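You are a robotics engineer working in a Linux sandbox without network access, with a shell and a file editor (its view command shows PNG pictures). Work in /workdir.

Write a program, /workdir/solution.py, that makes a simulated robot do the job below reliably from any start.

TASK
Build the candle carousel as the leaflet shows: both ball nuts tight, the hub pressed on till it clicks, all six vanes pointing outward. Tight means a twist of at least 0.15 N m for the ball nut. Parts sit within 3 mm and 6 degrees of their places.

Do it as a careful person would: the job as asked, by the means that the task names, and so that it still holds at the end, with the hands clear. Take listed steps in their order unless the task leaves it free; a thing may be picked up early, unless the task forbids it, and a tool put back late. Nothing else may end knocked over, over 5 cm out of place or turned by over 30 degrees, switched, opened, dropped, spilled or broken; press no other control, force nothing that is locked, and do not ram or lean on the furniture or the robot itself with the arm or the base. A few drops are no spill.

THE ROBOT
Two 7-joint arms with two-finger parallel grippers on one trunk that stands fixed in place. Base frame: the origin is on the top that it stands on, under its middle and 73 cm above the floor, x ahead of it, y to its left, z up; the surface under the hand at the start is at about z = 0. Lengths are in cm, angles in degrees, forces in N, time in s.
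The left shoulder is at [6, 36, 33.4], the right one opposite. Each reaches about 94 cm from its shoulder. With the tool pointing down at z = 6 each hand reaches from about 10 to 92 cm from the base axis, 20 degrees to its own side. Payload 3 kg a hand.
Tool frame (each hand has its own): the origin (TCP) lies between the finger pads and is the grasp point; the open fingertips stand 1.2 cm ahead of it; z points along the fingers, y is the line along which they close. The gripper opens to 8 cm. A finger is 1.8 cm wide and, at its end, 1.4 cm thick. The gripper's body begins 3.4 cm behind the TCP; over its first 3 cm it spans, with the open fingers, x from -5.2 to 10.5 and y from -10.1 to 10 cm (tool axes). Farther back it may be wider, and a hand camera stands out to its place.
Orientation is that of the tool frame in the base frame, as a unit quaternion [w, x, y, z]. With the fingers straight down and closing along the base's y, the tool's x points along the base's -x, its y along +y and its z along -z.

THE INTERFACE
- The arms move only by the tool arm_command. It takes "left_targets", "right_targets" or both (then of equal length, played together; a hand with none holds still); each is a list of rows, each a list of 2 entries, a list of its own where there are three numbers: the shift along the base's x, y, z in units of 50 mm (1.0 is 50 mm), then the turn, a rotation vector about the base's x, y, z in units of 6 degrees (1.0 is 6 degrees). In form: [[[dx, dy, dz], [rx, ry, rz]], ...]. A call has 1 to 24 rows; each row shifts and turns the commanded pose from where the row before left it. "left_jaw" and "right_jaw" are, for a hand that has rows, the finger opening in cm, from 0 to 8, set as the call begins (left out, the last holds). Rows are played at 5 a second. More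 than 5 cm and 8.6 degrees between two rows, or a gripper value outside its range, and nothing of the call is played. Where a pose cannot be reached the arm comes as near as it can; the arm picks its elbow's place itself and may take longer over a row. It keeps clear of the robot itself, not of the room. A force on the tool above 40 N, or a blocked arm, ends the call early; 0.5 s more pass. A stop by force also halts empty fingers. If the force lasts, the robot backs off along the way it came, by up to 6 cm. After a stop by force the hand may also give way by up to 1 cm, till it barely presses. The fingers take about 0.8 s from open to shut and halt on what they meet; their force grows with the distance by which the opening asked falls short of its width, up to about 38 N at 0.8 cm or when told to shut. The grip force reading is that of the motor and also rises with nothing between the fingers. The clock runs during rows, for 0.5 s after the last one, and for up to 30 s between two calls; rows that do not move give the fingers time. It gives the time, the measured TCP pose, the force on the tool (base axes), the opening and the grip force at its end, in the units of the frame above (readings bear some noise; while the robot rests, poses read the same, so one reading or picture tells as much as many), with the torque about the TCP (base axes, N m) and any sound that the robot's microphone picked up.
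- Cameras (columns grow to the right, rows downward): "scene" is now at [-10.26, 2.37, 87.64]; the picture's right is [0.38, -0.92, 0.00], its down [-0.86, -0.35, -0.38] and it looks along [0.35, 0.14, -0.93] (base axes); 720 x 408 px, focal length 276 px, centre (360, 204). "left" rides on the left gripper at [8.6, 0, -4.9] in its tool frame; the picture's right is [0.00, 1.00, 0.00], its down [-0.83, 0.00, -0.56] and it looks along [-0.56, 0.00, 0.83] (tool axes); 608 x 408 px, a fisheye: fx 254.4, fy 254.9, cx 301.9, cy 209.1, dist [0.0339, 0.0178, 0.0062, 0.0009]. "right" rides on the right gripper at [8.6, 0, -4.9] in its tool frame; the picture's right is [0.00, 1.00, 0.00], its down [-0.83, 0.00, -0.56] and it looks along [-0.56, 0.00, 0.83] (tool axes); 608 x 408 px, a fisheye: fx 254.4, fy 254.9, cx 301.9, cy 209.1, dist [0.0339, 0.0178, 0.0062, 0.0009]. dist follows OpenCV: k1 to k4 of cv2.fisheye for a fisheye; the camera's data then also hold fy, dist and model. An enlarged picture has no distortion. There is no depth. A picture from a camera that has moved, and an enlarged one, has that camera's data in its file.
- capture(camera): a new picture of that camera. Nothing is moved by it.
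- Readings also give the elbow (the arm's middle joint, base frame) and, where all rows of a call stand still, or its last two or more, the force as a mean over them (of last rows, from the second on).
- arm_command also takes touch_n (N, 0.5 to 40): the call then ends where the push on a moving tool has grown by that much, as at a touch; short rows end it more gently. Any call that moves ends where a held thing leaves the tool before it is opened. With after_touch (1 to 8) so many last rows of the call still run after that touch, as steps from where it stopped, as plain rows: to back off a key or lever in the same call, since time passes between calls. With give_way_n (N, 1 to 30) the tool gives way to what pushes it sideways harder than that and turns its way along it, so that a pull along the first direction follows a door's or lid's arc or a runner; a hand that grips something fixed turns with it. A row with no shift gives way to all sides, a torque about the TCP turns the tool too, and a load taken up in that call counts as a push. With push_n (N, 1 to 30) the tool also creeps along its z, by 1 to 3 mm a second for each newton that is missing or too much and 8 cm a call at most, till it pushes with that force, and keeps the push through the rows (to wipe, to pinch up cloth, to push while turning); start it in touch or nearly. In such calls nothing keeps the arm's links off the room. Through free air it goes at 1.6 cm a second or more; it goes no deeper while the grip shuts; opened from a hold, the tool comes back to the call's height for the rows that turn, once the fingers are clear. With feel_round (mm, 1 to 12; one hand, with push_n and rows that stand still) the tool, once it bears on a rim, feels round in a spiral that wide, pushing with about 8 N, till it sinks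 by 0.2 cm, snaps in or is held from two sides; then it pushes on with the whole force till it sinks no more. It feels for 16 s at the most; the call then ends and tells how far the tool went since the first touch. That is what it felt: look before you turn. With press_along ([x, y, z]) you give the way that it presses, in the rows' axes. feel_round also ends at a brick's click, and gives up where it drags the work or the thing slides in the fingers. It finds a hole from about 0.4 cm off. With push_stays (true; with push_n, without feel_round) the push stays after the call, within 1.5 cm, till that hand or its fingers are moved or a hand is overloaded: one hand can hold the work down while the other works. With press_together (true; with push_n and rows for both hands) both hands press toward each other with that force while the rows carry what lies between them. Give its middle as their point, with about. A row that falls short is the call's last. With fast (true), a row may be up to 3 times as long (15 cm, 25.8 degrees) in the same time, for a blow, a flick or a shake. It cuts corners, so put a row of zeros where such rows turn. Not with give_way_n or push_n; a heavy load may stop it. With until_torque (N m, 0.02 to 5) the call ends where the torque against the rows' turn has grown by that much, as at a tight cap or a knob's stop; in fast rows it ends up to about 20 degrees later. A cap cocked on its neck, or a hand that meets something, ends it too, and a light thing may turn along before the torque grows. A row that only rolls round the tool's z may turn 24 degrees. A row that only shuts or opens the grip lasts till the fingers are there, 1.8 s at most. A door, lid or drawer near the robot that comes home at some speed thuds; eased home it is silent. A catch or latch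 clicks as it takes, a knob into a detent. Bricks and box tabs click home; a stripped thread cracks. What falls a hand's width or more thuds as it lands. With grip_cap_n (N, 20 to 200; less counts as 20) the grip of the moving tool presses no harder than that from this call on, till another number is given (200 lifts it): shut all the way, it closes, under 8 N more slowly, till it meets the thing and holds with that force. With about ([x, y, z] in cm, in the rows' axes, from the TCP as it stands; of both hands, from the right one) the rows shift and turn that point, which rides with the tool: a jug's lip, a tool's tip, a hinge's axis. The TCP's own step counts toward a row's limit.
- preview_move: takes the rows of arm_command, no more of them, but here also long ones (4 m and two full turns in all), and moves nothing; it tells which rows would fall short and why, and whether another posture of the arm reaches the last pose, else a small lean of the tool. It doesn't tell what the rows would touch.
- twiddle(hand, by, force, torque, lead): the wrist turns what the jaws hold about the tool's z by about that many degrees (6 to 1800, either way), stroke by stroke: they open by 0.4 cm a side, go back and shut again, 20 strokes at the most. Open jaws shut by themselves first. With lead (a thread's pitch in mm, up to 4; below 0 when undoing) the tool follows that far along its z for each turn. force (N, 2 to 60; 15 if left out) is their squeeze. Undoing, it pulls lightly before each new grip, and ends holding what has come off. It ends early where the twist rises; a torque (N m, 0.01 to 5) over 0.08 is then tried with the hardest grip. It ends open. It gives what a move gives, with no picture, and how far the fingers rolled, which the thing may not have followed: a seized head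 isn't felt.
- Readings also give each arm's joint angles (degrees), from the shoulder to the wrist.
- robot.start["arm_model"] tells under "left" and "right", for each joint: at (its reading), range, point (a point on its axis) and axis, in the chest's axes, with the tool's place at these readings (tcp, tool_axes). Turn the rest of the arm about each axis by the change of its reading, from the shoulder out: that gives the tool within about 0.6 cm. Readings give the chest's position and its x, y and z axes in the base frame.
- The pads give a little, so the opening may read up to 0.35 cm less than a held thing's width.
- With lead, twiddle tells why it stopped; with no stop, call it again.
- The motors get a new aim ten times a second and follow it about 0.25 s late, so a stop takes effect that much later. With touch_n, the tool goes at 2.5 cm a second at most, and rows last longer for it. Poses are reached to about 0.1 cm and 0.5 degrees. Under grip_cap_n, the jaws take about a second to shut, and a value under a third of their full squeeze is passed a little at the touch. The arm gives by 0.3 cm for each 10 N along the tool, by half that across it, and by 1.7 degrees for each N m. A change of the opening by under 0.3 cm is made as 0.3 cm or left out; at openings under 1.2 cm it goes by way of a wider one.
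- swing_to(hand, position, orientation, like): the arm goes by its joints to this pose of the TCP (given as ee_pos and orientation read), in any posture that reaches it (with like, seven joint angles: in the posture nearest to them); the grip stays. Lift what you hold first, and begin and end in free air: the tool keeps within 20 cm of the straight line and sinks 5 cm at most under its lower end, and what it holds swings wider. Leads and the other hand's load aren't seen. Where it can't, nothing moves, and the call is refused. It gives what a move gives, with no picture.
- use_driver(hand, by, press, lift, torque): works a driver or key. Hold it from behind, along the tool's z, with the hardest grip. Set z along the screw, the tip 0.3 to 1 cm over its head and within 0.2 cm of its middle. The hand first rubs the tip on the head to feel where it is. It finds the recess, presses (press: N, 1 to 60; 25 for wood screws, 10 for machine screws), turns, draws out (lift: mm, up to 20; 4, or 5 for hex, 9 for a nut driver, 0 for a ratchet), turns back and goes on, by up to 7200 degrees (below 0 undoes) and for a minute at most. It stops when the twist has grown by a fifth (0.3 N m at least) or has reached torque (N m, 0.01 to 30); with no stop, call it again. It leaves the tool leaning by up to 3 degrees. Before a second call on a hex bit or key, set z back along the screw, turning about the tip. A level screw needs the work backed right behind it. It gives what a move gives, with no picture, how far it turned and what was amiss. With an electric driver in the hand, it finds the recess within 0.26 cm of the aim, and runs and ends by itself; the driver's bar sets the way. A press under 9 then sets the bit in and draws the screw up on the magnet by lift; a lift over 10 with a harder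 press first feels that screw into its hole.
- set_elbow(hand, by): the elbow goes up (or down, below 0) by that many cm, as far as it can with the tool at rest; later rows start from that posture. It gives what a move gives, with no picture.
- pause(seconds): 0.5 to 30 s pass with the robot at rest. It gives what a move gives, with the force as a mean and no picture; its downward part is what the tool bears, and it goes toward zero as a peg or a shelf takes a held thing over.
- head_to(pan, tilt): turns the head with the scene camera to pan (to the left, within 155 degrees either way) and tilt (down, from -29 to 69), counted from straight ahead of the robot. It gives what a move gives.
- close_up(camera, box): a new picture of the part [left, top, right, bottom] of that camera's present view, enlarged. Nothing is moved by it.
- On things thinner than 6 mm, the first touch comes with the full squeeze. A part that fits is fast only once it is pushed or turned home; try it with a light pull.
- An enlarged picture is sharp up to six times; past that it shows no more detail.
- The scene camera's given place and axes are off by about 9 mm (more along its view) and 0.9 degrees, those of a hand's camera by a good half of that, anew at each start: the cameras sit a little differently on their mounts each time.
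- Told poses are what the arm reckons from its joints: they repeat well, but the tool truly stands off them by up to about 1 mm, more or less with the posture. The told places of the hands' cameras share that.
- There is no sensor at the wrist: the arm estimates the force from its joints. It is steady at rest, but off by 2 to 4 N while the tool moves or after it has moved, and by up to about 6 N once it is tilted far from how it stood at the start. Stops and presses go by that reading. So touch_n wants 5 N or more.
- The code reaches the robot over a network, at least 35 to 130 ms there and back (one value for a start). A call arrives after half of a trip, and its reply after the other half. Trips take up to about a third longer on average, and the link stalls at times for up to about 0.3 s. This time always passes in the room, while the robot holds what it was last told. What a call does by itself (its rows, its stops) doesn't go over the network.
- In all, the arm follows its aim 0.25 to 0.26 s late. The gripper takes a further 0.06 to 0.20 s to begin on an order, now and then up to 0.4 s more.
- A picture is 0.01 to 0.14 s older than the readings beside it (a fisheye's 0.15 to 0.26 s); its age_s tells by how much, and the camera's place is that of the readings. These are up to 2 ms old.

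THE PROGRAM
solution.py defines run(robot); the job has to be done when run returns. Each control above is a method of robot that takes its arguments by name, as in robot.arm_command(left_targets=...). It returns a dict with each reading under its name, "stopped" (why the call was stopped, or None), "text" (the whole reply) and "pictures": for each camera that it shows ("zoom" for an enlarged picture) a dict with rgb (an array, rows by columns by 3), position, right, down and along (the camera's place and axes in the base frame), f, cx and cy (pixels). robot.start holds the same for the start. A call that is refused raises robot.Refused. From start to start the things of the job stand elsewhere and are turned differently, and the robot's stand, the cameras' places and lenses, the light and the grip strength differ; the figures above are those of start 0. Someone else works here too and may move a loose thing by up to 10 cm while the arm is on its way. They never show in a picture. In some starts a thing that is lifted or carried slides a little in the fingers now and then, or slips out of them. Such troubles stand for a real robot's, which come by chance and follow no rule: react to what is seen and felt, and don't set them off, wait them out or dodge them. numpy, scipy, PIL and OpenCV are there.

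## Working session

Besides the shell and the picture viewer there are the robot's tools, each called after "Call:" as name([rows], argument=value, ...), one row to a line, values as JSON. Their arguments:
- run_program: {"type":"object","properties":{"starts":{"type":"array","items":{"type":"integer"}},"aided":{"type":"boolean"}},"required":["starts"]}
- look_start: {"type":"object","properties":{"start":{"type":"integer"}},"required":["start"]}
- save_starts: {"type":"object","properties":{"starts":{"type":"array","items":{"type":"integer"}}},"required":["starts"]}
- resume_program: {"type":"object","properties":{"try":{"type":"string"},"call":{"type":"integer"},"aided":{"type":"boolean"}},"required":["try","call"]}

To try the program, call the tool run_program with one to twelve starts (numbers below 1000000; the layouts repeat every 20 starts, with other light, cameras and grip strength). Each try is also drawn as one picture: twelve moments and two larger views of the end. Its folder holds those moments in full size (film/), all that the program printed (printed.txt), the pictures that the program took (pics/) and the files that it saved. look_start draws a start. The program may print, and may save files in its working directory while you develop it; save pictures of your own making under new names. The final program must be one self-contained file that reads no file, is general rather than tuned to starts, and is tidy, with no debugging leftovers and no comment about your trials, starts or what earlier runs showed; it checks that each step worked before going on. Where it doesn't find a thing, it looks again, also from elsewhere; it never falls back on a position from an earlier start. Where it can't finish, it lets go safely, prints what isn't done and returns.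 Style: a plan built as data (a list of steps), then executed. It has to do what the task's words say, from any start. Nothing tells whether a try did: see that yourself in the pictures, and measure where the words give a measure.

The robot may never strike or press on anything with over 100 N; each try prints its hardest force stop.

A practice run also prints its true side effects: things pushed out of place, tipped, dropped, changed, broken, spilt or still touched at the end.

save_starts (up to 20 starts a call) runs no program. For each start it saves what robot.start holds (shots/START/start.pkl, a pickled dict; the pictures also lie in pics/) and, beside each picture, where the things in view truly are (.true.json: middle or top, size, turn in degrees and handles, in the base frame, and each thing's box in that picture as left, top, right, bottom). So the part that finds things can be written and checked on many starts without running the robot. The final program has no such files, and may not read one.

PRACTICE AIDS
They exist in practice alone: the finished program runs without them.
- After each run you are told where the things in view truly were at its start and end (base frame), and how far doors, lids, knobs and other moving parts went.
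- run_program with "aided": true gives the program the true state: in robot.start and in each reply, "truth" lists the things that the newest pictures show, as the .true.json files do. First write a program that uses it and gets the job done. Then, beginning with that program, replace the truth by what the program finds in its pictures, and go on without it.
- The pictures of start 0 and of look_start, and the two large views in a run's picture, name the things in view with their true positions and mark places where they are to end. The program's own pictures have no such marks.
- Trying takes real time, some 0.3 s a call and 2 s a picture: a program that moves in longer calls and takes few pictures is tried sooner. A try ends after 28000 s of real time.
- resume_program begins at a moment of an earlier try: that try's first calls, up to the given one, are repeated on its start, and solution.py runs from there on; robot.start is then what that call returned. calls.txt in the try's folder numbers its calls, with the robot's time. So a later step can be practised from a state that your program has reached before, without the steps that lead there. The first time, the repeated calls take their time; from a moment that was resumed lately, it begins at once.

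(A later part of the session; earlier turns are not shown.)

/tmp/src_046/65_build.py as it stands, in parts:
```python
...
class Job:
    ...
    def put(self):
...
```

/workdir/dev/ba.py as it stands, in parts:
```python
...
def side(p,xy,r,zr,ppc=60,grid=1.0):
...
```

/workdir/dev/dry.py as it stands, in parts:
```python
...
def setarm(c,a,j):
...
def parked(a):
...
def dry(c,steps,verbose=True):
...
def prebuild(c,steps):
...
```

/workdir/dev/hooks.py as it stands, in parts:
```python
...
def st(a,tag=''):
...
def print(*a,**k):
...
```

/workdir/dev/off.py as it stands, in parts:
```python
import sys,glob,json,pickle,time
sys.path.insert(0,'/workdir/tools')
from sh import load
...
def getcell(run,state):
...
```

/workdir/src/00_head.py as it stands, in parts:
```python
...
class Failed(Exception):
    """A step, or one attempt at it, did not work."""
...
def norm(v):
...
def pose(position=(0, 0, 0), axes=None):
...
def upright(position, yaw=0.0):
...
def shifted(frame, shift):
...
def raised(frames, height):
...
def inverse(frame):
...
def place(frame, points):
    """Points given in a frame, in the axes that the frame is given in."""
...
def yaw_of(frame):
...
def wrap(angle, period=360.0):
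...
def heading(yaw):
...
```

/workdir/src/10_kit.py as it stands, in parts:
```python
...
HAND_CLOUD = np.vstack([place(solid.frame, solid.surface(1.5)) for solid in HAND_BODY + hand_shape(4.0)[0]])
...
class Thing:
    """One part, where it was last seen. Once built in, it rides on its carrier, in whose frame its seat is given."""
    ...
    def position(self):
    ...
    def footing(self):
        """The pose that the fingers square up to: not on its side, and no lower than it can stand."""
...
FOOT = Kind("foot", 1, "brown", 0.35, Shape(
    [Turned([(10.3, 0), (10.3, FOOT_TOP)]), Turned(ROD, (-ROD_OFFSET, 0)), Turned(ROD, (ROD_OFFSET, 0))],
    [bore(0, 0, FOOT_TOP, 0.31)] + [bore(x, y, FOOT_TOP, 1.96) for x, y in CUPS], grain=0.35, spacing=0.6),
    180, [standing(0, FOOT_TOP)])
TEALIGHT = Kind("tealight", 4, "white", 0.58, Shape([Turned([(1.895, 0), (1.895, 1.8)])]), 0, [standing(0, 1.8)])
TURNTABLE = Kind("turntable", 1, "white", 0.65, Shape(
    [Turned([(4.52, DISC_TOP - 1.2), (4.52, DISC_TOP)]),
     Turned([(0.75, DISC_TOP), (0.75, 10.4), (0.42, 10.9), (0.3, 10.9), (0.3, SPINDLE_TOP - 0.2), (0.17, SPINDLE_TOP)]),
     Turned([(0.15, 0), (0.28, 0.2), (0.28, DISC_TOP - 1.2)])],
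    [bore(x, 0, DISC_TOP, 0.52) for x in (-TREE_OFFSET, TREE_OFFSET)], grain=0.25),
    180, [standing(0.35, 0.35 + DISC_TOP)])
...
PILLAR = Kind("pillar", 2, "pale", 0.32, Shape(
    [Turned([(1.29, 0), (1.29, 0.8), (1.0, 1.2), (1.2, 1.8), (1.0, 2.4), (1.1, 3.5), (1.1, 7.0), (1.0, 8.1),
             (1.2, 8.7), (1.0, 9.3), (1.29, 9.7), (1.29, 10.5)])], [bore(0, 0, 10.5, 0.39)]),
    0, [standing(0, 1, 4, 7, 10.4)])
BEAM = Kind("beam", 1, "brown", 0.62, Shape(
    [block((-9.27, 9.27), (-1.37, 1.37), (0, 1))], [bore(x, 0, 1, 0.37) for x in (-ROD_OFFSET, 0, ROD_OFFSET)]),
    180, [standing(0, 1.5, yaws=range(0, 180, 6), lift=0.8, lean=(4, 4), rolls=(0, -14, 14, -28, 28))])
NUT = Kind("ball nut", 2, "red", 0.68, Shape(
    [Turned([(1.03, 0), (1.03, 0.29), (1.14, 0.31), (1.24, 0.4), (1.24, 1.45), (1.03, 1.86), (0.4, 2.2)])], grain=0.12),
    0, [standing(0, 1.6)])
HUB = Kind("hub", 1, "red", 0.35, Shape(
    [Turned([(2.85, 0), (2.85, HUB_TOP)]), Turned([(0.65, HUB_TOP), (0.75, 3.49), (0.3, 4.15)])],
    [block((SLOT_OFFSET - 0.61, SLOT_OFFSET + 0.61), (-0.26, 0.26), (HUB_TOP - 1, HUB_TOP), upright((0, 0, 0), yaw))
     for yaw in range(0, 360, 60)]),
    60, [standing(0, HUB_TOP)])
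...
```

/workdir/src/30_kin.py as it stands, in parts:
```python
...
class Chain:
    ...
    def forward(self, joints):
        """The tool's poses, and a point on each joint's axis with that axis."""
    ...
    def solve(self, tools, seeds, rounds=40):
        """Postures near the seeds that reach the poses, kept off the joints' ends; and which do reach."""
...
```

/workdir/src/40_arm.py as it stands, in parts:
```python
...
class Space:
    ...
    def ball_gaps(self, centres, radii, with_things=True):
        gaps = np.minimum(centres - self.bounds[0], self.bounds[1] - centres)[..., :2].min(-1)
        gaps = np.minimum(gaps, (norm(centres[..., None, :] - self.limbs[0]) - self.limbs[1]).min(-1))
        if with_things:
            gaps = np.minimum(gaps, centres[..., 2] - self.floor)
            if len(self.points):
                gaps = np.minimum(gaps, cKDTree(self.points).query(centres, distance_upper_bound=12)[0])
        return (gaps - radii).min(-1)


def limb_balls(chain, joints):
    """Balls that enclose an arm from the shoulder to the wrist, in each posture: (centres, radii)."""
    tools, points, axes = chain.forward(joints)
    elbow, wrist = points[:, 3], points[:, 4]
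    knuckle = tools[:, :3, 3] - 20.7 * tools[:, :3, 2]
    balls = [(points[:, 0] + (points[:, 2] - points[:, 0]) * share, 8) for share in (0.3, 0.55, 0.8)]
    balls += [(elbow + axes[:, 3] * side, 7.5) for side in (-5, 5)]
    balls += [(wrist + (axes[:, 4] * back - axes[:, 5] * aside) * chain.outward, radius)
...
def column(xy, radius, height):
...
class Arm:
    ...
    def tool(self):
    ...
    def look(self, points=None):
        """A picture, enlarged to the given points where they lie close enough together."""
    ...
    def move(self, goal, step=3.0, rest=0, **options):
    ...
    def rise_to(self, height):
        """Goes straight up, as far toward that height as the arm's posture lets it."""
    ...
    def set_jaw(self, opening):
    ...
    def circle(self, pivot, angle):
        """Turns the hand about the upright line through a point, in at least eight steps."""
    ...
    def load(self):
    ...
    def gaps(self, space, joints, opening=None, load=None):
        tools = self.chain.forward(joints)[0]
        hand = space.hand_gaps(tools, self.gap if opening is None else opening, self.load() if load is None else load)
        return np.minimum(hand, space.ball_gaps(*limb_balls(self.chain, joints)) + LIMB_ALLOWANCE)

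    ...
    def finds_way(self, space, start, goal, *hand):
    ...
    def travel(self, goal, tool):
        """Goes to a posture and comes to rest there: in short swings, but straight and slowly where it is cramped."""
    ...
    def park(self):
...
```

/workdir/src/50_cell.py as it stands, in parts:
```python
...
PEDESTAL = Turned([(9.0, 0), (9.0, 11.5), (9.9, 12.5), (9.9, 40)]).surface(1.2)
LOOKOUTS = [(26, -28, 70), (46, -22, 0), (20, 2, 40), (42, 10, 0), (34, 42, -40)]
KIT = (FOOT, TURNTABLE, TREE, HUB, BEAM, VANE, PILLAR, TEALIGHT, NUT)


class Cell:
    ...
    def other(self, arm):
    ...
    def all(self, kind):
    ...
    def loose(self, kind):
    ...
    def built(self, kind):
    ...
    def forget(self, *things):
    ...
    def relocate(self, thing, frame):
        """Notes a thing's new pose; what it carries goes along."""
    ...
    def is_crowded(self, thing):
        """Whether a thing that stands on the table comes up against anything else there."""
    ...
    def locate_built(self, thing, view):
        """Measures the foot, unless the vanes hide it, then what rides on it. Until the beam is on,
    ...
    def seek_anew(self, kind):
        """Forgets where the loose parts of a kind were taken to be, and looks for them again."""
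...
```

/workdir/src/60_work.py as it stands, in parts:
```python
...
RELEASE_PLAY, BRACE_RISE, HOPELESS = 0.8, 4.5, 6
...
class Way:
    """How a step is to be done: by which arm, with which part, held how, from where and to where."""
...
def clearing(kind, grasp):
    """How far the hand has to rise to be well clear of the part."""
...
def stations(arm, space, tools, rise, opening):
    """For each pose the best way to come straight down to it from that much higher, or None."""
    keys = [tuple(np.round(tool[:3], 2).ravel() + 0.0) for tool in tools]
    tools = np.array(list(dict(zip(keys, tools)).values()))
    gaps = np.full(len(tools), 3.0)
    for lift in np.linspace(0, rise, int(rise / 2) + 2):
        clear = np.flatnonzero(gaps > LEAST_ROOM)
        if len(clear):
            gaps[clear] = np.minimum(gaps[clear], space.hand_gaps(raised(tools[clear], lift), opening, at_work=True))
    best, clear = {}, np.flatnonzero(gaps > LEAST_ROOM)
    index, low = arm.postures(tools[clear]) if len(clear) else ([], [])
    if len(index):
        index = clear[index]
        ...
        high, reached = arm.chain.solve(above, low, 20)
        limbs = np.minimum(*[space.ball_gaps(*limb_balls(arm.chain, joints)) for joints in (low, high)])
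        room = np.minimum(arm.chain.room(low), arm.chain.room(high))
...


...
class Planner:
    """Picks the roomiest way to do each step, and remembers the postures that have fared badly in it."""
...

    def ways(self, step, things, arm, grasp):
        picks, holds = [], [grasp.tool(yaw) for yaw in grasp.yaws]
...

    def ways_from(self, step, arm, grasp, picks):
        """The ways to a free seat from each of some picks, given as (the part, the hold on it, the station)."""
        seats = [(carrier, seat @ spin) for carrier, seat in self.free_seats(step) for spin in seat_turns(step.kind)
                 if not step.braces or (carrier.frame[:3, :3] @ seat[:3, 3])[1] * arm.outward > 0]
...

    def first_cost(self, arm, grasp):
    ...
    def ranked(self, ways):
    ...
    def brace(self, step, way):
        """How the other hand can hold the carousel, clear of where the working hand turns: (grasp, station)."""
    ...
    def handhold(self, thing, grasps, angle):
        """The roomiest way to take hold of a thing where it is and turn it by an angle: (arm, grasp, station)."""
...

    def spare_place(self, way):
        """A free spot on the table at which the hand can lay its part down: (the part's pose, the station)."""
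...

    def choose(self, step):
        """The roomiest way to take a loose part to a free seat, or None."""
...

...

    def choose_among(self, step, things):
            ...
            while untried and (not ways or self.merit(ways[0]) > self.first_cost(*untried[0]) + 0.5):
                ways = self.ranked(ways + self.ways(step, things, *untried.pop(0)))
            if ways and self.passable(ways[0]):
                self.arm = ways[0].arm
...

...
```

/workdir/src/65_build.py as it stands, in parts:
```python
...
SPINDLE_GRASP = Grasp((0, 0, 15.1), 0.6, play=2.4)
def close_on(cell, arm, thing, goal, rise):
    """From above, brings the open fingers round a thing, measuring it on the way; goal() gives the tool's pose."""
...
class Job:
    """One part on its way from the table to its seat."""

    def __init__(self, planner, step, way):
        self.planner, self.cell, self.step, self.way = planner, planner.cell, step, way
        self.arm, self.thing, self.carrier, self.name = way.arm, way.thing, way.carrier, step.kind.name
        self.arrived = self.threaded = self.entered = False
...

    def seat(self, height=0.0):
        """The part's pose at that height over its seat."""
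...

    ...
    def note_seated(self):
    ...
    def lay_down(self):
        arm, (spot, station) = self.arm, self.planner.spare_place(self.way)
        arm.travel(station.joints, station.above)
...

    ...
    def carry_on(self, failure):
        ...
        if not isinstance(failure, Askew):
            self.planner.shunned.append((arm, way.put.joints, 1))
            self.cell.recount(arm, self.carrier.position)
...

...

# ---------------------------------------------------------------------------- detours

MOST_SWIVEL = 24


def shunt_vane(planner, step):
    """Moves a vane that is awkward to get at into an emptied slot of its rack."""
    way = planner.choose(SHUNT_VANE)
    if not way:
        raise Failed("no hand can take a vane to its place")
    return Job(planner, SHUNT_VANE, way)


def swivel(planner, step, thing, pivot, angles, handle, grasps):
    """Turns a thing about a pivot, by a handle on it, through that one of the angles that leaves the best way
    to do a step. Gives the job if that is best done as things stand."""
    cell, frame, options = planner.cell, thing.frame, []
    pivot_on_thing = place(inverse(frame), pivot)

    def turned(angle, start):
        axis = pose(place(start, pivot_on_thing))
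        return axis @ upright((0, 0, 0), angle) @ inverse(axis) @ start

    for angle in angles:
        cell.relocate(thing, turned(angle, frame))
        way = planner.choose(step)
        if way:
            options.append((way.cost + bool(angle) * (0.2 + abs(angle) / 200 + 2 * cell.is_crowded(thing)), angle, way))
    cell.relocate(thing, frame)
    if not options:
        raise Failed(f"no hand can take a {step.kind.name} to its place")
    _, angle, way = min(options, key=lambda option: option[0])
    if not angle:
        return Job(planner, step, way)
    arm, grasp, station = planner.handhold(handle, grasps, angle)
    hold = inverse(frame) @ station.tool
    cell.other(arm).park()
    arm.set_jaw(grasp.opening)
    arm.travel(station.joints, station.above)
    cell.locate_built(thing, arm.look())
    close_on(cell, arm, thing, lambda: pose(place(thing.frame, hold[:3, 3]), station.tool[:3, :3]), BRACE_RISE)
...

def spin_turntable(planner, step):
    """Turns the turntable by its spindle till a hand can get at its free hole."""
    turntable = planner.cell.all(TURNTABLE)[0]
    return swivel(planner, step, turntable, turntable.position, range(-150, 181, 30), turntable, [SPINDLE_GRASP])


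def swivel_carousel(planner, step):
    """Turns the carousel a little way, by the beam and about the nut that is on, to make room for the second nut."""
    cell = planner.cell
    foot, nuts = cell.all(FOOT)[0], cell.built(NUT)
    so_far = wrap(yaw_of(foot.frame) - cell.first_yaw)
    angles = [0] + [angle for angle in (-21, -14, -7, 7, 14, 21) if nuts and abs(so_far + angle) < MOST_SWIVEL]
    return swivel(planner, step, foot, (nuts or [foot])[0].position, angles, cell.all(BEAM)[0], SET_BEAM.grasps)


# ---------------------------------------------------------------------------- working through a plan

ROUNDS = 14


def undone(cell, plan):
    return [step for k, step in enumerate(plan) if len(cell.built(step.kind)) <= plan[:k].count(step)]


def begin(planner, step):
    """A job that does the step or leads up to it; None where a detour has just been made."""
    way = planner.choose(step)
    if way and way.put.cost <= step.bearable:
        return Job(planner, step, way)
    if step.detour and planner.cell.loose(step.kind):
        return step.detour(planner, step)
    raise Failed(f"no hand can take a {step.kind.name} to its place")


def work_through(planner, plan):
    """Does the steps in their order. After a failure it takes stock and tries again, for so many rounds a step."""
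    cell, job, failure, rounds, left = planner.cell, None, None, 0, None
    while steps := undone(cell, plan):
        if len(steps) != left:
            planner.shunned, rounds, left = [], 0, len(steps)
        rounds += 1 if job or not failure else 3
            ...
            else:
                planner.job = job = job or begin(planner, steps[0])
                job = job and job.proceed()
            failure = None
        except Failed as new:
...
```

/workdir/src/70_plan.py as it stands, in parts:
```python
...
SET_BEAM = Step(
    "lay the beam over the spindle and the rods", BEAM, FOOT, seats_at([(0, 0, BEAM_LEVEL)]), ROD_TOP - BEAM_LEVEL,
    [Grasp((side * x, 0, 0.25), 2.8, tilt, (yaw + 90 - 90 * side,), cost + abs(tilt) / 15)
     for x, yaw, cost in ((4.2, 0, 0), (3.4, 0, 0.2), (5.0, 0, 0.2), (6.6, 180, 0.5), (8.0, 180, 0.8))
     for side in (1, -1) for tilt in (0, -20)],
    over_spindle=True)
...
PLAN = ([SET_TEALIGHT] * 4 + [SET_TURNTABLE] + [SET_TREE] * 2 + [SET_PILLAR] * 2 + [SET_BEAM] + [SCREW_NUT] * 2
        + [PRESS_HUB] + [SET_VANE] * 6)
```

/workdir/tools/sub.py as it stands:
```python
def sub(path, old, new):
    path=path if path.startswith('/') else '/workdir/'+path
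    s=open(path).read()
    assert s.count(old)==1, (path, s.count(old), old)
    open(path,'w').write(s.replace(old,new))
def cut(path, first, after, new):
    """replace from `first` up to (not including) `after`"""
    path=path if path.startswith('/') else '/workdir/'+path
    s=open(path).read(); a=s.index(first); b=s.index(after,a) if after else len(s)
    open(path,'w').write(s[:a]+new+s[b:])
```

```bash
cd /workdir && cat > /tmp/t3.py <<'E'
import sys,re; sys.path.insert(0,'/workdir/tools')
from sub import *
A='src/40_arm.py'
sub(A,'''        return (gaps - radii).min(-1)

''','''        return (gaps - radii).min(-1)

    def limb_gaps(self, chain, joints):
        """The arm's room in each posture. Folded tight, its forearm also comes up against its own shoulder."""
        centres, radii = limb_balls(chain, joints)
        shoulder = chain.shoulder + chain.forward(joints)[2][:, 1, None] * np.array([[7], [-7]])
        folded = (norm(centres[:, 7:, None] - shoulder[:, None]) - radii[7:, None] - 6).min((1, 2))
        return np.minimum(self.ball_gaps(centres, radii), folded)

''')
sub(A,'space.ball_gaps(*limb_balls(self.chain, joints)) + LIMB','space.limb_gaps(self.chain, joints) + LIMB')
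W='src/60_work.py'
sub(W,'[space.ball_gaps(*limb_balls(arm.chain, joints)) for joints','[space.limb_gaps(arm.chain, joints) for joints')
cut(W,'    def ways(self, step, things, arm, grasp):','        seats = [(carrier, seat @ spin)','''    def picks(self, things, arm, grasp):
        """The ways to get at some parts with a grasp, each as (the part, the hold on it, the station)."""
        picks, holds = [], [grasp.tool(yaw) for yaw in grasp.yaws]
        for thing in things:
            space, tools = self.cell.space(arm, [thing], parked=True), [thing.footing() @ hold for hold in holds]
            found = stations(arm, space, tools, clearing(thing.kind, grasp), grasp.opening)
            picks += [(thing, hold, pick) for hold, pick in zip(holds, found) if pick]
        return picks

    def ways_from(self, step, arm, grasp, picks):
        """The ways to a free seat from each of some picks."""
''')
sub(W,'''                ways = self.ranked(ways + self.ways(step, things, *untried.pop(0)))
''','''                arm, grasp = untried.pop(0)
                ways = self.ranked(ways + self.ways_from(step, arm, grasp, self.picks(things, arm, grasp)))
''')
cut(W,'    def spare_place(self, way):','    def choose(self, step):','''    def lift(self, thing, grasps):
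        """The roomiest way to just pick a part up, or None."""
        ways = [Way(arm, thing, grasp, hold, None, None, pick, pick, self.first_cost(arm, grasp) + pick.cost)
                for arm, grasp in itertools.product(self.cell.arms, grasps)
                for _, hold, pick in self.picks([thing], arm, grasp)]
        return next(filter(self.passable, self.ranked(ways)[:5]), None)

    def spare_place(self, way, reserved):
        """A free spot on the table, near the hand but well off other things and some reserved points,
        at which the hand can lay its part down: (the part's pose, the station)."""
        arm, cloud = way.arm, way.thing.kind.shape.cloud[::5]
        space = self.cell.space(arm)
        taken, spots = cKDTree(np.vstack([space.points, *reserved])[:, :2]), []
        for x, y, yaw in itertools.product(range(22, 53, 3), range(-33, 46, 3), range(0, 360, 30)):
            spot = upright((x, y, 0), yaw)
            clearance = taken.query(place(spot, cloud)[:, :2])[0].min()
            if clearance > 3.5:
                spots.append((norm((spot @ way.hold - arm.tool)[:3] * (8, 8, 8, 1)).sum() - 4 * min(clearance, 10), spot))
        spots = [spot for _, spot in sorted(spots, key=lambda pair: pair[0])[:150]]
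        found = spots and stations(arm, space, [spot @ way.hold for spot in spots], way.rise, way.grasp.opening)
        options = sorted(((spot, station) for spot, station in zip(spots, found) if station), key=lambda pair: pair[1].cost)
        for spot, station in options[::8]:
            if arm.finds_way(space, arm.joints, station.joints):
                return spot, station
        raise Failed(f"there is no room to lay the {way.thing.kind.name} down")

''')
B='src/65_build.py'
sub(B,'''    """One part on its way from the table to its seat."""

    def __init__(self, planner, step, way):
        self.planner, self.cell, self.step, self.way = planner, planner.cell, step, way
''','''    """One part on its way from the table to its seat."""

    def __init__(self, planner, step, way, reserved=()):
        self.planner, self.cell, self.step, self.way, self.reserved = planner, planner.cell, step, way, reserved
''')
sub(B,'self.planner.spare_place(self.way)','self.planner.spare_place(self.way, self.reserved)')
sub(B,'self.planner.shunned.append((arm, way.put.joints, 1))','self.planner.shunned.append((arm, way.put.joints, 2))')
cut(B,'# ---------------------------------------------------------------------------- detours','def spin_turntable','''# ---------------------------------------------------------------------------- detours

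MOST_SWIVEL = 24


class Removal(Job):
    """One part on its way to a free spot on the table, off the room that is reserved for another job."""

    def proceed(self):
        if not self.arm.held:
            self.pick()
        self.lay_down()

    def carry_on(self, failure):
        self.arm.rise_to(self.arm.tool[2, 3] + 2)
        return self.lay_down()


@dataclass(eq=False)
class Swivel:
    """Turns a thing about a point of its own, by a handle on it, so that a step can be done a certain way."""
    planner: Planner
    thing: Thing
    pivot: np.ndarray
    handle: Thing
    grasps: list
    angle: float = 0.0
    way: Way = None

    def turned(self, frame, angle):
        axis = pose(place(frame, self.pivot))
        return axis @ upright((0, 0, 0), angle) @ inverse(axis) @ frame

    def best_for(self, step, angles):
        """This swivel through the angle that leaves the best way to do a step, or that step's job if the angle is 0."""
        cell, frame, options = self.planner.cell, self.thing.frame, []
        for angle in angles:
            cell.relocate(self.thing, self.turned(frame, angle))
            if way := self.planner.choose(step):
                trouble = 0.2 + abs(angle) / 200 + 2 * cell.is_crowded(self.thing)
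                options.append((way.cost + bool(angle) * trouble, angle, way))
        cell.relocate(self.thing, frame)
        if not options:
            return None
        _, self.angle, self.way = min(options, key=lambda option: option[0])
        return self if self.angle else Job(self.planner, step, self.way)

    def proceed(self):
        cell, thing = self.planner.cell, self.thing
        arm, grasp, station = self.planner.handhold(self.handle, self.grasps, self.angle)
        spot = place(inverse(thing.frame), station.tool[:3, 3])
        cell.other(arm).park()
        arm.set_jaw(grasp.opening)
        arm.travel(station.joints, station.above)
        cell.locate_built(thing, arm.look())
        close_on(cell, arm, thing, lambda: pose(place(thing.frame, spot), station.tool[:3, :3]), BRACE_RISE)
        arm.set_jaw(0)
        arm.circle(place(thing.frame, self.pivot), self.angle)
        arm.set_jaw(grasp.opening)
        arm.move(raised(arm.tool, BRACE_RISE), 1.5, rest=2)
        cell.relocate(thing, self.turned(thing.frame, self.angle))
        if thing.carrier:
            thing.seat = thing.seat @ upright((0, 0, 0), self.angle)
        cell.locate_built(thing, arm.look())

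    def recover(self, failure):
        self.planner.cell.seek_anew(self.way.thing.kind)

    def give_up(self):
        """Nothing is held."""


''')
cut(B,'def spin_turntable','# ---------------------------------------------------------------------------- working through','''def spin_turntable(planner, step):
    """Turns the turntable by its spindle till a hand can get at its free hole."""
    turntable = planner.cell.all(TURNTABLE)[0]
    return Swivel(planner, turntable, np.zeros(3), turntable, [SPINDLE_GRASP]).best_for(step, range(-150, 181, 30))


def swivel_carousel(planner, step):
    """Turns the carousel a little way, by the beam and about the nut that is on, to make room for the second nut."""
    cell = planner.cell
    foot, nuts = cell.all(FOOT)[0], cell.built(NUT)
    so_far = wrap(yaw_of(foot.frame) - cell.first_yaw)
    angles = [0] + [angle for angle in (-21, -14, -7, 7, 14, 21) if nuts and abs(so_far + angle) < MOST_SWIVEL]
    pivot = nuts[0].seat[:3, 3] if nuts else np.zeros(3)
    return Swivel(planner, foot, pivot, cell.all(BEAM)[0], SET_BEAM.grasps).best_for(step, angles)


def shunt_vane(planner, step):
    """Moves a vane that is awkward to get at into an emptied slot of its rack."""
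    way = planner.choose(step.put_back)
    return way and Job(planner, step.put_back, way)


def make_room(planner, steps):
    """Works out how the next step would be done on a clear table, and moves what stands nearest to that way."""
    cell, things, kind = planner.cell, planner.cell.things, steps[0].kind
    movable = {thing: step for step in steps if step.kind in FREE_STANDING for thing in cell.loose(step.kind)}
    cell.forget(*[thing for thing in movable if thing.kind is not kind])
    shunned, planner.shunned = planner.shunned, []
    job = propose(planner, steps[0])
    cell.things, planner.shunned = things, shunned
    if job:
        room = [place(tool, HAND_CLOUD) for at in (job.way.pick, job.way.put) for tool in (at.tool, at.above)]
        nearness = {thing: cKDTree(np.vstack(room)).query(thing.cloud())[0].min() for thing in movable}
        culprits = sorted((t for t in movable if t is not job.way.thing and nearness[t] < 4), key=nearness.get)
    else:
        room, culprits = [], []
    for thing in culprits + [thing for thing in movable if thing.kind is kind]:
        if way := planner.lift(thing, movable[thing].grasps):
            return Removal(planner, movable[thing], way, [*room, thing.cloud()])
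    raise Failed(f"no hand can take a {kind.name} to its place")


''')
cut(B,'def begin(planner, step):','def work_through','''def propose(planner, step):
    """A job that does the step or leads up to it, or None."""
    way = planner.choose(step)
    if way and way.put.cost <= step.bearable:
        return Job(planner, step, way)
    return step.detour(planner, step) if step.detour else None


def begin(planner, steps):
    if not planner.cell.loose(steps[0].kind):
        raise Failed(f"no {steps[0].kind.name} is to be seen")
    return propose(planner, steps[0]) or make_room(planner, steps)


''')
sub(B,'''                planner.job = job = job or begin(planner, steps[0])
                job = job and job.proceed()
''','''                planner.job = job = job or begin(planner, steps)
                job = job.proceed()
''')
sub('src/50_cell.py','''TEALIGHT, NUT)
''','''TEALIGHT, NUT)
FREE_STANDING = (HUB, BEAM, PILLAR, TEALIGHT, NUT)
''')
E
python3 /tmp/t3.py && awk 'length>120 {print FILENAME":"FNR": "$0}' src/*.py
cat > dev/dry2.py <<'E'
exec(open('/workdir/dev/dry.py').read())
RUNS={int(d.split('start')[1])%20:d.split('/')[-1] for d in sorted(glob.glob('/workdir/runs/05[12]*'))}
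def ready(p,arm,joints):
    c=p.cell; o=c.other(arm); setarm(c,o,parked(o)); setarm(c,arm,joints)
def fake(p,job,out):
    c=p.cell
    if isinstance(job,Swivel):
        a,g,s=p.handhold(job.handle,job.grasps,job.angle); ready(p,a,s.joints); t=job.thing
        c.relocate(t,job.turned(t.frame,job.angle))
        if t.carrier: t.seat=t.seat@upright((0,0,0),job.angle)
        out.append('[%s%d]'%(t.kind.name[:2],job.angle)); return
    w=job.way; step=job.step
    if isinstance(job,Removal):
        ready(p,w.arm,w.pick.joints); w.arm.held=w.thing; w.arm.grip=inverse(w.hold); c.reading[w.arm.side+'_finger_gap']=w.grasp.width
        try: spot,st=p.spare_place(w,job.reserved)
        finally: w.arm.held=None
        out.append('[MOVE %s %s->%s]'%(w.thing.kind.name[:3],w.thing.position[:2].round(),spot[:2,3])); w.thing.frame=spot; setarm(c,w.arm,st.joints); return
    if step.put_back: c.things.append(Thing(step.put_back.carrier,w.thing.frame))
    elif step.carrier not in KIT: pass
    ready(p,w.arm,w.put.joints); b=''
    if step.braces:
        setarm(c,w.arm,w.arm.chain.solve(w.put.tool[None],w.put.joints)[0][0])
        try: g,s=p.brace(step,w)
        except Failed: b='/NOBRACE'
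        setarm(c,w.arm,w.put.joints)
    job.note_seated()
    out.append('%s%s%.0f%s'%(step.kind.name[:2] if step.carrier in KIT else '[shunt]',w.arm.side[0].upper(),w.cost,b))
def dry2(c,plan=PLAN):
    p=Planner(c); out=[]; left=None
    while steps:=undone(c,plan):
        if len(steps)!=left: p.shunned,n,left=[],0,len(steps)
        n+=1
        try:
            if n>7: raise Failed('loops')
            fake(p,begin(p,steps),out)
        except Failed as f:
            out.append('FAIL(%s)'%f); prebuild(c,steps[:1])
    return ' '.join(out)
def random_cell(seed):
    R=np.random.default_rng(seed); pool={}
    for n in range(20):
        d=pickle.load(open(f'/workdir/runs/{RUNS[n]}/state_0.pkl','rb')); dy=[f for k,f,_ in d['things'] if k=='turntable'][0][1,3]+3
        for k,f,_ in d['things']: pool.setdefault(k,[]).append(shifted(f,-Y*dy))
    c=getcell(RUNS[R.integers(20)],0); dy=c.all(TURNTABLE)[0].position[1]+3
    todo=[t for k in (FOOT,BEAM,HUB,PILLAR,NUT,TEALIGHT) for t in c.all(k)]; c.forget(*todo)
    def free(t,gap):
        P=np.vstack([c.stands,PEDESTAL+(6,36,0),PEDESTAL+(6,-36,0),column((0,0),6,3)]+[o.cloud() for o in c.things])
        return cKDTree(P[P[:,2]<12][:,:2]).query(t.cloud()[:,:2])[0].min()>gap
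    for t in todo:
        old=t.frame
        for k in range(300):
            f=pool[t.kind.name][R.integers(len(pool[t.kind.name]))]
            j=1 if t.kind is FOOT else 2.5
            t.frame=upright(np.r_[f[:2,3]+R.uniform(-j,j,2)+(0,dy),0],yaw_of(f)+R.uniform(-4,4))
            if free(t,0.3 if t.kind in(FOOT,BEAM) else 1.5) and (t.kind is not PILLAR or norm(t.position-todo[0].position)>14): break
        else: t.frame=old
        c.things.append(t)
    if seed%2:
        t=todo[R.integers(1,len(todo))]; c.forget(t); old=t.frame
        for k in range(100):
            t.frame=shifted(old,heading(R.uniform(0,360))*R.uniform(4,10))
            if free(t,1.0) and t.position[0]>9 and t.position[1]>-38: break
        else: t.frame=old
        c.things.append(t)
    c.first_yaw=yaw_of(todo[0].frame); c.things.sort(key=lambda t:t.kind is not FOOT)
    return c
if __name__=='__main__':
    for a in sys.argv[1:]:
        t=time.process_time(); c=random_cell(int(a[1:])) if a[0]=='r' else getcell(RUNS[int(a)],0)
        print(a,dry2(c),'cpu %d'%(time.process_time()-t),flush=True)
E
export OMP_NUM_THREADS=1 OPENBLAS_NUM_THREADS=1; (timeout 560 python3 dev/dry2.py 11 18 > /tmp/d1.txt 2>&1 &  timeout 560 python3 dev/dry2.py 12 7 1 > /tmp/d2.txt 2>&1; wait); cut -c1-400 /tmp/d1.txt /tmp/d2.txt | tail -12
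```

```text
src/60_work.py:222:                 spots.append((norm((spot @ way.hold - arm.tool)[:3] * (8, 8, 8, 1)).sum() - 4 * min(clearance, 10), spot))
src/60_work.py:225:         options = sorted(((spot, station) for spot, station in zip(spots, found) if station), key=lambda pair: pair[1].cost)
11 teL1 teL1 teL2 teR2 tuR0 [tu-30] trR4 [tu180] trL5 piL1 piR1 beL2 baR1 baL1 huL0 vaL0 vaR2 vaL3 vaL4 vaL4 [shunt]L3 vaL4 cpu 402
18 teL0 teL0 teL0 teL2 tuL0 trL2 trR2 piR1 piR1 beL2 baR1 [fo-21] baL0 huL0 vaL1 vaR2 vaL3 vaL4 vaL4 [shunt]L4 vaL5 cpu 80
12 teL0 teL0 teL2 teL3 tuL1 trL2 trL2 piL1 piR1 beL3 baR1 [fo-21] baL1 huL0 vaL0 vaR2 vaL3 vaL4 vaL4 [shunt]L4 vaL4 cpu 61
7 teL0 teL1 teR2 teL3 tuL1 trL2 trL3 piL1 piR1 beL1 baR2 [fo-21] baL1 huL0 vaL1 vaR2 vaL3 vaL4 vaL4 [shunt]L3 vaL4 cpu 59
1 teL0 teL0 teL1 teR2 tuR0 trR2 [tu180] trR2 piR1 piR1 beL1 baR2 baL1 huL0 vaR3 vaL4 vaR1 vaR2 vaL3 vaL3 cpu 83
```

```bash
cd /workdir && python3 - <<'E'
import sys; sys.path.insert(0,'/workdir/tools')
from sub import *
W='src/60_work.py'
sub(W,'''                spots.append((norm((spot @ way.hold - arm.tool)[:3] * (8, 8, 8, 1)).sum() - 4 * min(clearance, 10), spot))
''','''                distance = norm((spot @ way.hold - arm.tool)[:3] * (8, 8, 8, 1)).sum()
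                spots.append((distance - 4 * min(clearance, 10), spot))
''')
sub(W,'''        options = sorted(((spot, station) for spot, station in zip(spots, found) if station), key=lambda pair: pair[1].cost)
        for spot, station in options[::8]:
''','''        options = [(spot, station) for spot, station in zip(spots, found) if station]
        for spot, station in sorted(options, key=lambda pair: pair[1].cost)[::8]:
''')
E
cat > /tmp/q5.py <<'E'
__name__='x'
exec(open('/workdir/dev/dry2.py').read())
c=getcell('052_start111',6); t=time.process_time(); print(dry2(c,PLAN[:9]),time.process_time()-t)
E
export OMP_NUM_THREADS=1 OPENBLAS_NUM_THREADS=1; nohup python3 dev/dry2.py $(for i in $(seq 0 29); do echo r$i; done) > /tmp/r1.txt 2>&1 &
cd /workdir; OMP_NUM_THREADS=1 timeout 560 python3 /tmp/q5.py; cat /tmp/r1.txt
```

```text
Traceback (most recent call last):
  File "/tmp/q5.py", line 2, in <module>
    exec(open('/workdir/dev/dry2.py').read())
    ~~~~^^^^^^^^^^^^^^^^^^^^^^^^^^^^^^^^^^^^^
  File "<string>", line 1, in <module>
  File "<string>", line 1, in <module>
  File "<string>", line 5, in <module>
  File "/workdir/src/10_kit.py", line 206, in <module>
    @dataclass(eq=False)
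     ~~~~~~~~~^^^^^^^^^^
AttributeError: 'NoneType' object has no attribute '__dict__'. Did you mean: '__dir__'?
```

```bash
cd /workdir && grep -B3 -A14 "TROUBLE the turntable has slipped" runs/052_start109/log.txt | cut -c1-170; grep -B14 -A32 "TROUBLE the vane stopped" runs/052_start109/log.txt | cut -c1-190; grep -h "passed its limit" runs/052*/log.txt | cut -c1-200
```

```text
  #206 arm_c l 2 {'left_jaw': 0.0} t 323.2 [ 42.55 -13.02  16.58] F [ 0.  -1.3  0. ] g 0.56   
  #207 arm_c l 6  t 324.7 [ 42.53 -13.    20.87] F [-0.1 -0.4 -0.5] g 0.0 in row 6 (left hand): the held thing left the tool; the commanded pose i  
SAID the turntable has slipped out of the fingers; trying again
TROUBLE the turntable has slipped out of the fingers
STATE r1 call 207 real 526
  #209 arm_c l 2 {'left_jaw': 3.0} t 327.5 [ 42.52 -13.    20.85] F [ 0.5 -0.4  0.7] g 3.0   
  #211 arm_c l 1  t 328.4 [ 42.51 -12.97  22.  ] F [-0.8  0.6 -1.6] g 3.0   
  #212 swing l 0  t 331.9 [ 42.84 -13.    27.95] F [ 1.  -1.6 -0.8] g 3.0   
  #213 swing l 0  t 335.1 [ 41.26 -13.03  35.4 ] F [-0.9 -1.6 -0.1] g 3.0   
  #216 swing l 0  t 338.6 [ 41.86 -11.8   35.45] F [-1.2 -2.4  1. ] g 3.0   
  fit ? [46, 45] m 0.86 [32.93  6.38 -0.07] d [-0.12 -0.16  0.03] [0.  0.  0.1] lean 0.22
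  fit tree [45, 46] m 0.7 [ 39.  -22.6   0.3] d [-0.07  0.   -0.03] [-0.  0.  0.] lean 0.08
  fit tree [45, 46] m 0.61 [ 39.   -28.16   0.28] d [-0.08  0.07 -0.02] [-0.  0.  0.] lean 0.08
  fit hub [46, 45] m 0.9 [ 56.35 -16.43  -0.03] d [-0.02 -0.11 -0.  ] [-0. -0.  0.] lean 0.03
  fit pillar [45, 46] m 0.85 [ 31.6  -12.18  -0.05] d [-0.07 -0.12 -0.01] [-0.1  0.   0. ] lean 0.11
  fit ball nut [45, 46] m 0.93 [ 26.54 -22.86  -0.11] d [-0.03 -0.12 -0.05] [-0.  0.  0.] lean 0.02
  fit ball nut [45, 46] m 0.92 [ 21.39 -23.51  -0.1 ] d [-0.09 -0.12 -0.04] [-0.  0.  0.] lean 0.02
  fit pillar [45, 46] m 0.78 [ 31.88 -17.06  -0.08] d [-0.02 -0.13 -0.02] [-0. -0.  0.] lean 0.06
  fit ? [129, 128] m 0.69 [32.84  6.43 17.14] d [-0.    0.    0.01] [0.  0.1 0.1] lean 0.36
  #859 arm_c r 3  t 1375.4 [32.4   9.53 22.01] F [1.4 0.7 2.6] g 0.72   
  #860 arm_c r 3  t 1376.6 [32.3   9.52 22.02] F [1.4 1.  3.2] g 0.72   
  #861 arm_c r 9 {'touch_n': 7} t 1378.4 [32.34  9.56 22.03] F [0.9 0.3 0.7] g 0.72 in row 6 (right hand): the force on the tool changed by as much as was a  
  #862 arm_c r 3 {'push_n': 8, 'feel_round': 3, 'press_along': [0, 0, -1]} t 1387.6 [32.42  9.21 20.53] F [0.6 0.5 2.1] g 0.72 in row 3 (right hand): it sank and bears again, or is held from
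  #863 arm_c r 5 {'touch_n': 10} t 1389.2 [32.46  9.3  20.53] F [-0.2  1.   8.5] g 0.72   
  #864 arm_c r 3 {'push_n': 8, 'feel_round': 2, 'press_along': [0, 0, -1]} t 1406.0 [32.62  9.44 20.49] F [-0.1  0.3  7.1] g 0.72   
  #865 arm_c r 5 {'touch_n': 10} t 1407.7 [32.48  9.27 20.52] F [ 0.5  2.5 14.7] g 0.72   
  #866 arm_c r 3 {'push_n': 8, 'feel_round': 2, 'press_along': [0, 0, -1]} t 1424.5 [32.67  9.32 20.5 ] F [-2.4  0.9  5.2] g 0.72   
  #867 arm_c r 5 {'touch_n': 10} t 1426.4 [32.52  9.31 20.5 ] F [0.  0.4 1. ] g 0.72 in row 5 (right hand): the force on the tool changed by as much as was a  
  #868 arm_c r 3 {'push_n': 8, 'feel_round': 2, 'press_along': [0, 0, -1]} t 1443.6 [32.72  9.42 20.48] F [-2.1 -1.   8.1] g 0.72   
  #869 arm_c r 6 {'touch_n': 10} t 1445.4 [32.56  9.3  20.49] F [-0.1  1.5 14.8] g 0.72   
  #870 arm_c r 3 {'push_n': 8, 'feel_round': 2, 'press_along': [0, 0, -1]} t 1462.2 [32.74  9.36 20.48] F [-1.   0.4  6.3] g 0.72   
SAID the vane stopped 0.4 cm short of its seat; trying again
TROUBLE the vane stopped 0.4 cm short of its seat
STATE r3 call 870 real 3130
  #873 arm_c r 2  t 1465.0 [32.76  9.21 23.48] F [ 1.9 -0.1 -2. ] g 0.72   
  #874 arm_c r 4 {'touch_n': 12} t 1467.5 [32.72  9.21 27.43] F [ 1.5  0.  -1.9] g 0.72   
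  #875 swing r 0  t 1470.5 [31.8   6.19 35.39] F [ 1.9  0.2 -2.5] g 0.72   
  #878 swing r 0  t 1473.9 [32.32  5.11 35.36] F [ 1.2  0.7 -2.2] g 0.72   
  fit ? [130, 131] m 0.81 [32.92  6.39 -0.04] d [ 0.1  -0.02  0.04] [ 0.   0.  -0.8] lean 0.08
  #881 swing r 0  t 1480.4 [30.14  7.23 27.72] F [3.  0.4 0.9] g 0.72   
  #883 arm_c r 4 {'touch_n': 12} t 1483.9 [30.12  7.23 23.87] F [1.2 0.7 1.8] g 0.72   
  #885 arm_c r 4  t 1485.5 [28.67  7.2  23.83] F [2.  0.9 0.7] g 0.72   
  fit vane [132] m 0.52 [29.84  6.72 21.  ] d [-0.06  0.03  0.  ] [-0.1  0.  -0.4] lean 0.32
  fit vane [132] m 0.78 [29.77  6.76 20.83] d [-0.13  0.07 -0.18] [-1.4 -2.9 -1.1] lean 2.96
  fit ? [132] m 0.82 [32.94  6.45 -0.04] d [ 0.02  0.05 -0.04] [0.  0.  0.1] lean 0.01
  fit foot [132] m 0.9 [32.95  6.43 -0.08] d [ 0.01 -0.02 -0.04] [ 0.1  0.1 -0.6] lean 0.1
  fit ? [132] m 0.79 [32.96  6.45 17.16] d [-0.01  0.04  0.04] [ 0.2 -0.3 -0.2] lean 0.35
  #887 arm_c r 2 {'touch_n': 10} t 1489.0 [30.21  7.38 23.43] F [-0.7  0.6  2.3] g 0.72   
  #888 arm_c r 4 {'touch_n': 10} t 1490.4 [30.39  7.42 22.51] F [1.9 0.4 1.3] g 0.72   
  fit vane [133] m 0.64 [31.35  7.07 19.47] d [-0.    0.    0.01] [ 0.1 -0.3 -0.1] lean 0.34
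  fit vane [133] m 0.64 [31.45  7.03 19.52] d [ 0.09 -0.03  0.07] [ 0.1 -0.5 -0.1] lean 0.6
  fit ? [133, 132] m 0.71 [32.97  6.44 17.18] d [ 0.01 -0.01  0.01] [-0.  -0.1 -0.1] lean 0.38
  #890 arm_c r 3  t 1492.6 [30.25  7.44 22.25] F [2.4 0.2 1.7] g 0.72   
  #891 arm_c r 3  t 1493.8 [30.25  7.43 22.26] F [ 2.4 -0.4  1.5] g 0.72   
  #892 arm_c r 3  t 1495.0 [30.25  7.43 22.25] F [ 2.4 -0.3  1.5] g 0.72   
  #893 arm_c r 3  t 1496.2 [30.4   7.38 22.14] F [0.2 0.2 1. ] g 0.72   
  #894 arm_c r 3  t 1497.4 [30.38  7.4  22.25] F [0.2 0.5 0.5] g 0.72   
  #895 arm_c r 9 {'touch_n': 7} t 1499.9 [30.28  7.42 21.42] F [ 1.6  0.7 -0.2] g 0.72   
  #896 arm_c r 11 {'touch_n': 10} t 1502.7 [30.32  7.52 20.57] F [1.8 0.7 6.5] g 0.72   
  #897 arm_c r 2 {'right_jaw': 1.58} t 1504.3 [30.32  7.52 20.57] F [2.1 1.1 0.2] g 1.62   
  #898 arm_c r 5  t 1506.0 [30.26  7.38 23.8 ] F [ 0.9  2.2 -0.4] g 1.62   
  fit vane [134] m 0.81 [31.36  7.03 17.54] d [ 0.08 -0.04  0.1 ] [-0.6 -1.3  0.4] lean 1.63
  fit vane [134] m 0.81 [31.42  7.01 17.61] d [ 0.15 -0.06 -0.87] [-0.7 -1.6  0.5] lean 1.93
STATE 16 call 899 real 3217
WAY vane [34.8  29.94  0.49] right tilt 0 yaws -90 99 cost 1.88 0.23 1.12 [  54.   49.   15.   87.  -15.   46. -196.] [ 60.   3.  -1. 130.  -0.  47. -39.] cpu 2.24
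  #717 arm_c l 9 {'touch_n': 34} t 1174.5 [32.42 13.38 18.54] F [ 0.2 -2.2  1.4] g 5.68 in row 9 (left hand): the force on the tool passed its limit at 40 N (th ['heard: snap'] 
  #749 arm_c l 9 {'touch_n': 34} t 1190.5 [33.02  6.29 18.55] F [1.2 0.2 0.4] g 5.72 in row 9 (left hand): the force on the tool passed its limit at 40 N (th ['heard: snap'] 
```

```bash
cd /workdir; cat /tmp/r1.txt | tail -50; ps aux | grep dry2 | head; wc -l src/*.py; cat /tmp/q5.py
```

```text
agent    14851  0.0  0.0   4320  2676 ?        S    23:59   0:00 grep dry2
   107 src/00_head.py
   291 src/10_kit.py
   229 src/20_vision.py
   143 src/25_find.py
    27 src/27_cal.py
    56 src/30_kin.py
   410 src/40_arm.py
   245 src/50_cell.py
   259 src/60_work.py
   541 src/65_build.py
    60 src/70_plan.py
    28 src/80_run.py
  2396 total
__name__='x'
exec(open('/workdir/dev/dry2.py').read())
c=getcell('052_start111',6); t=time.process_time(); print(dry2(c,PLAN[:9]),time.process_time()-t)
```

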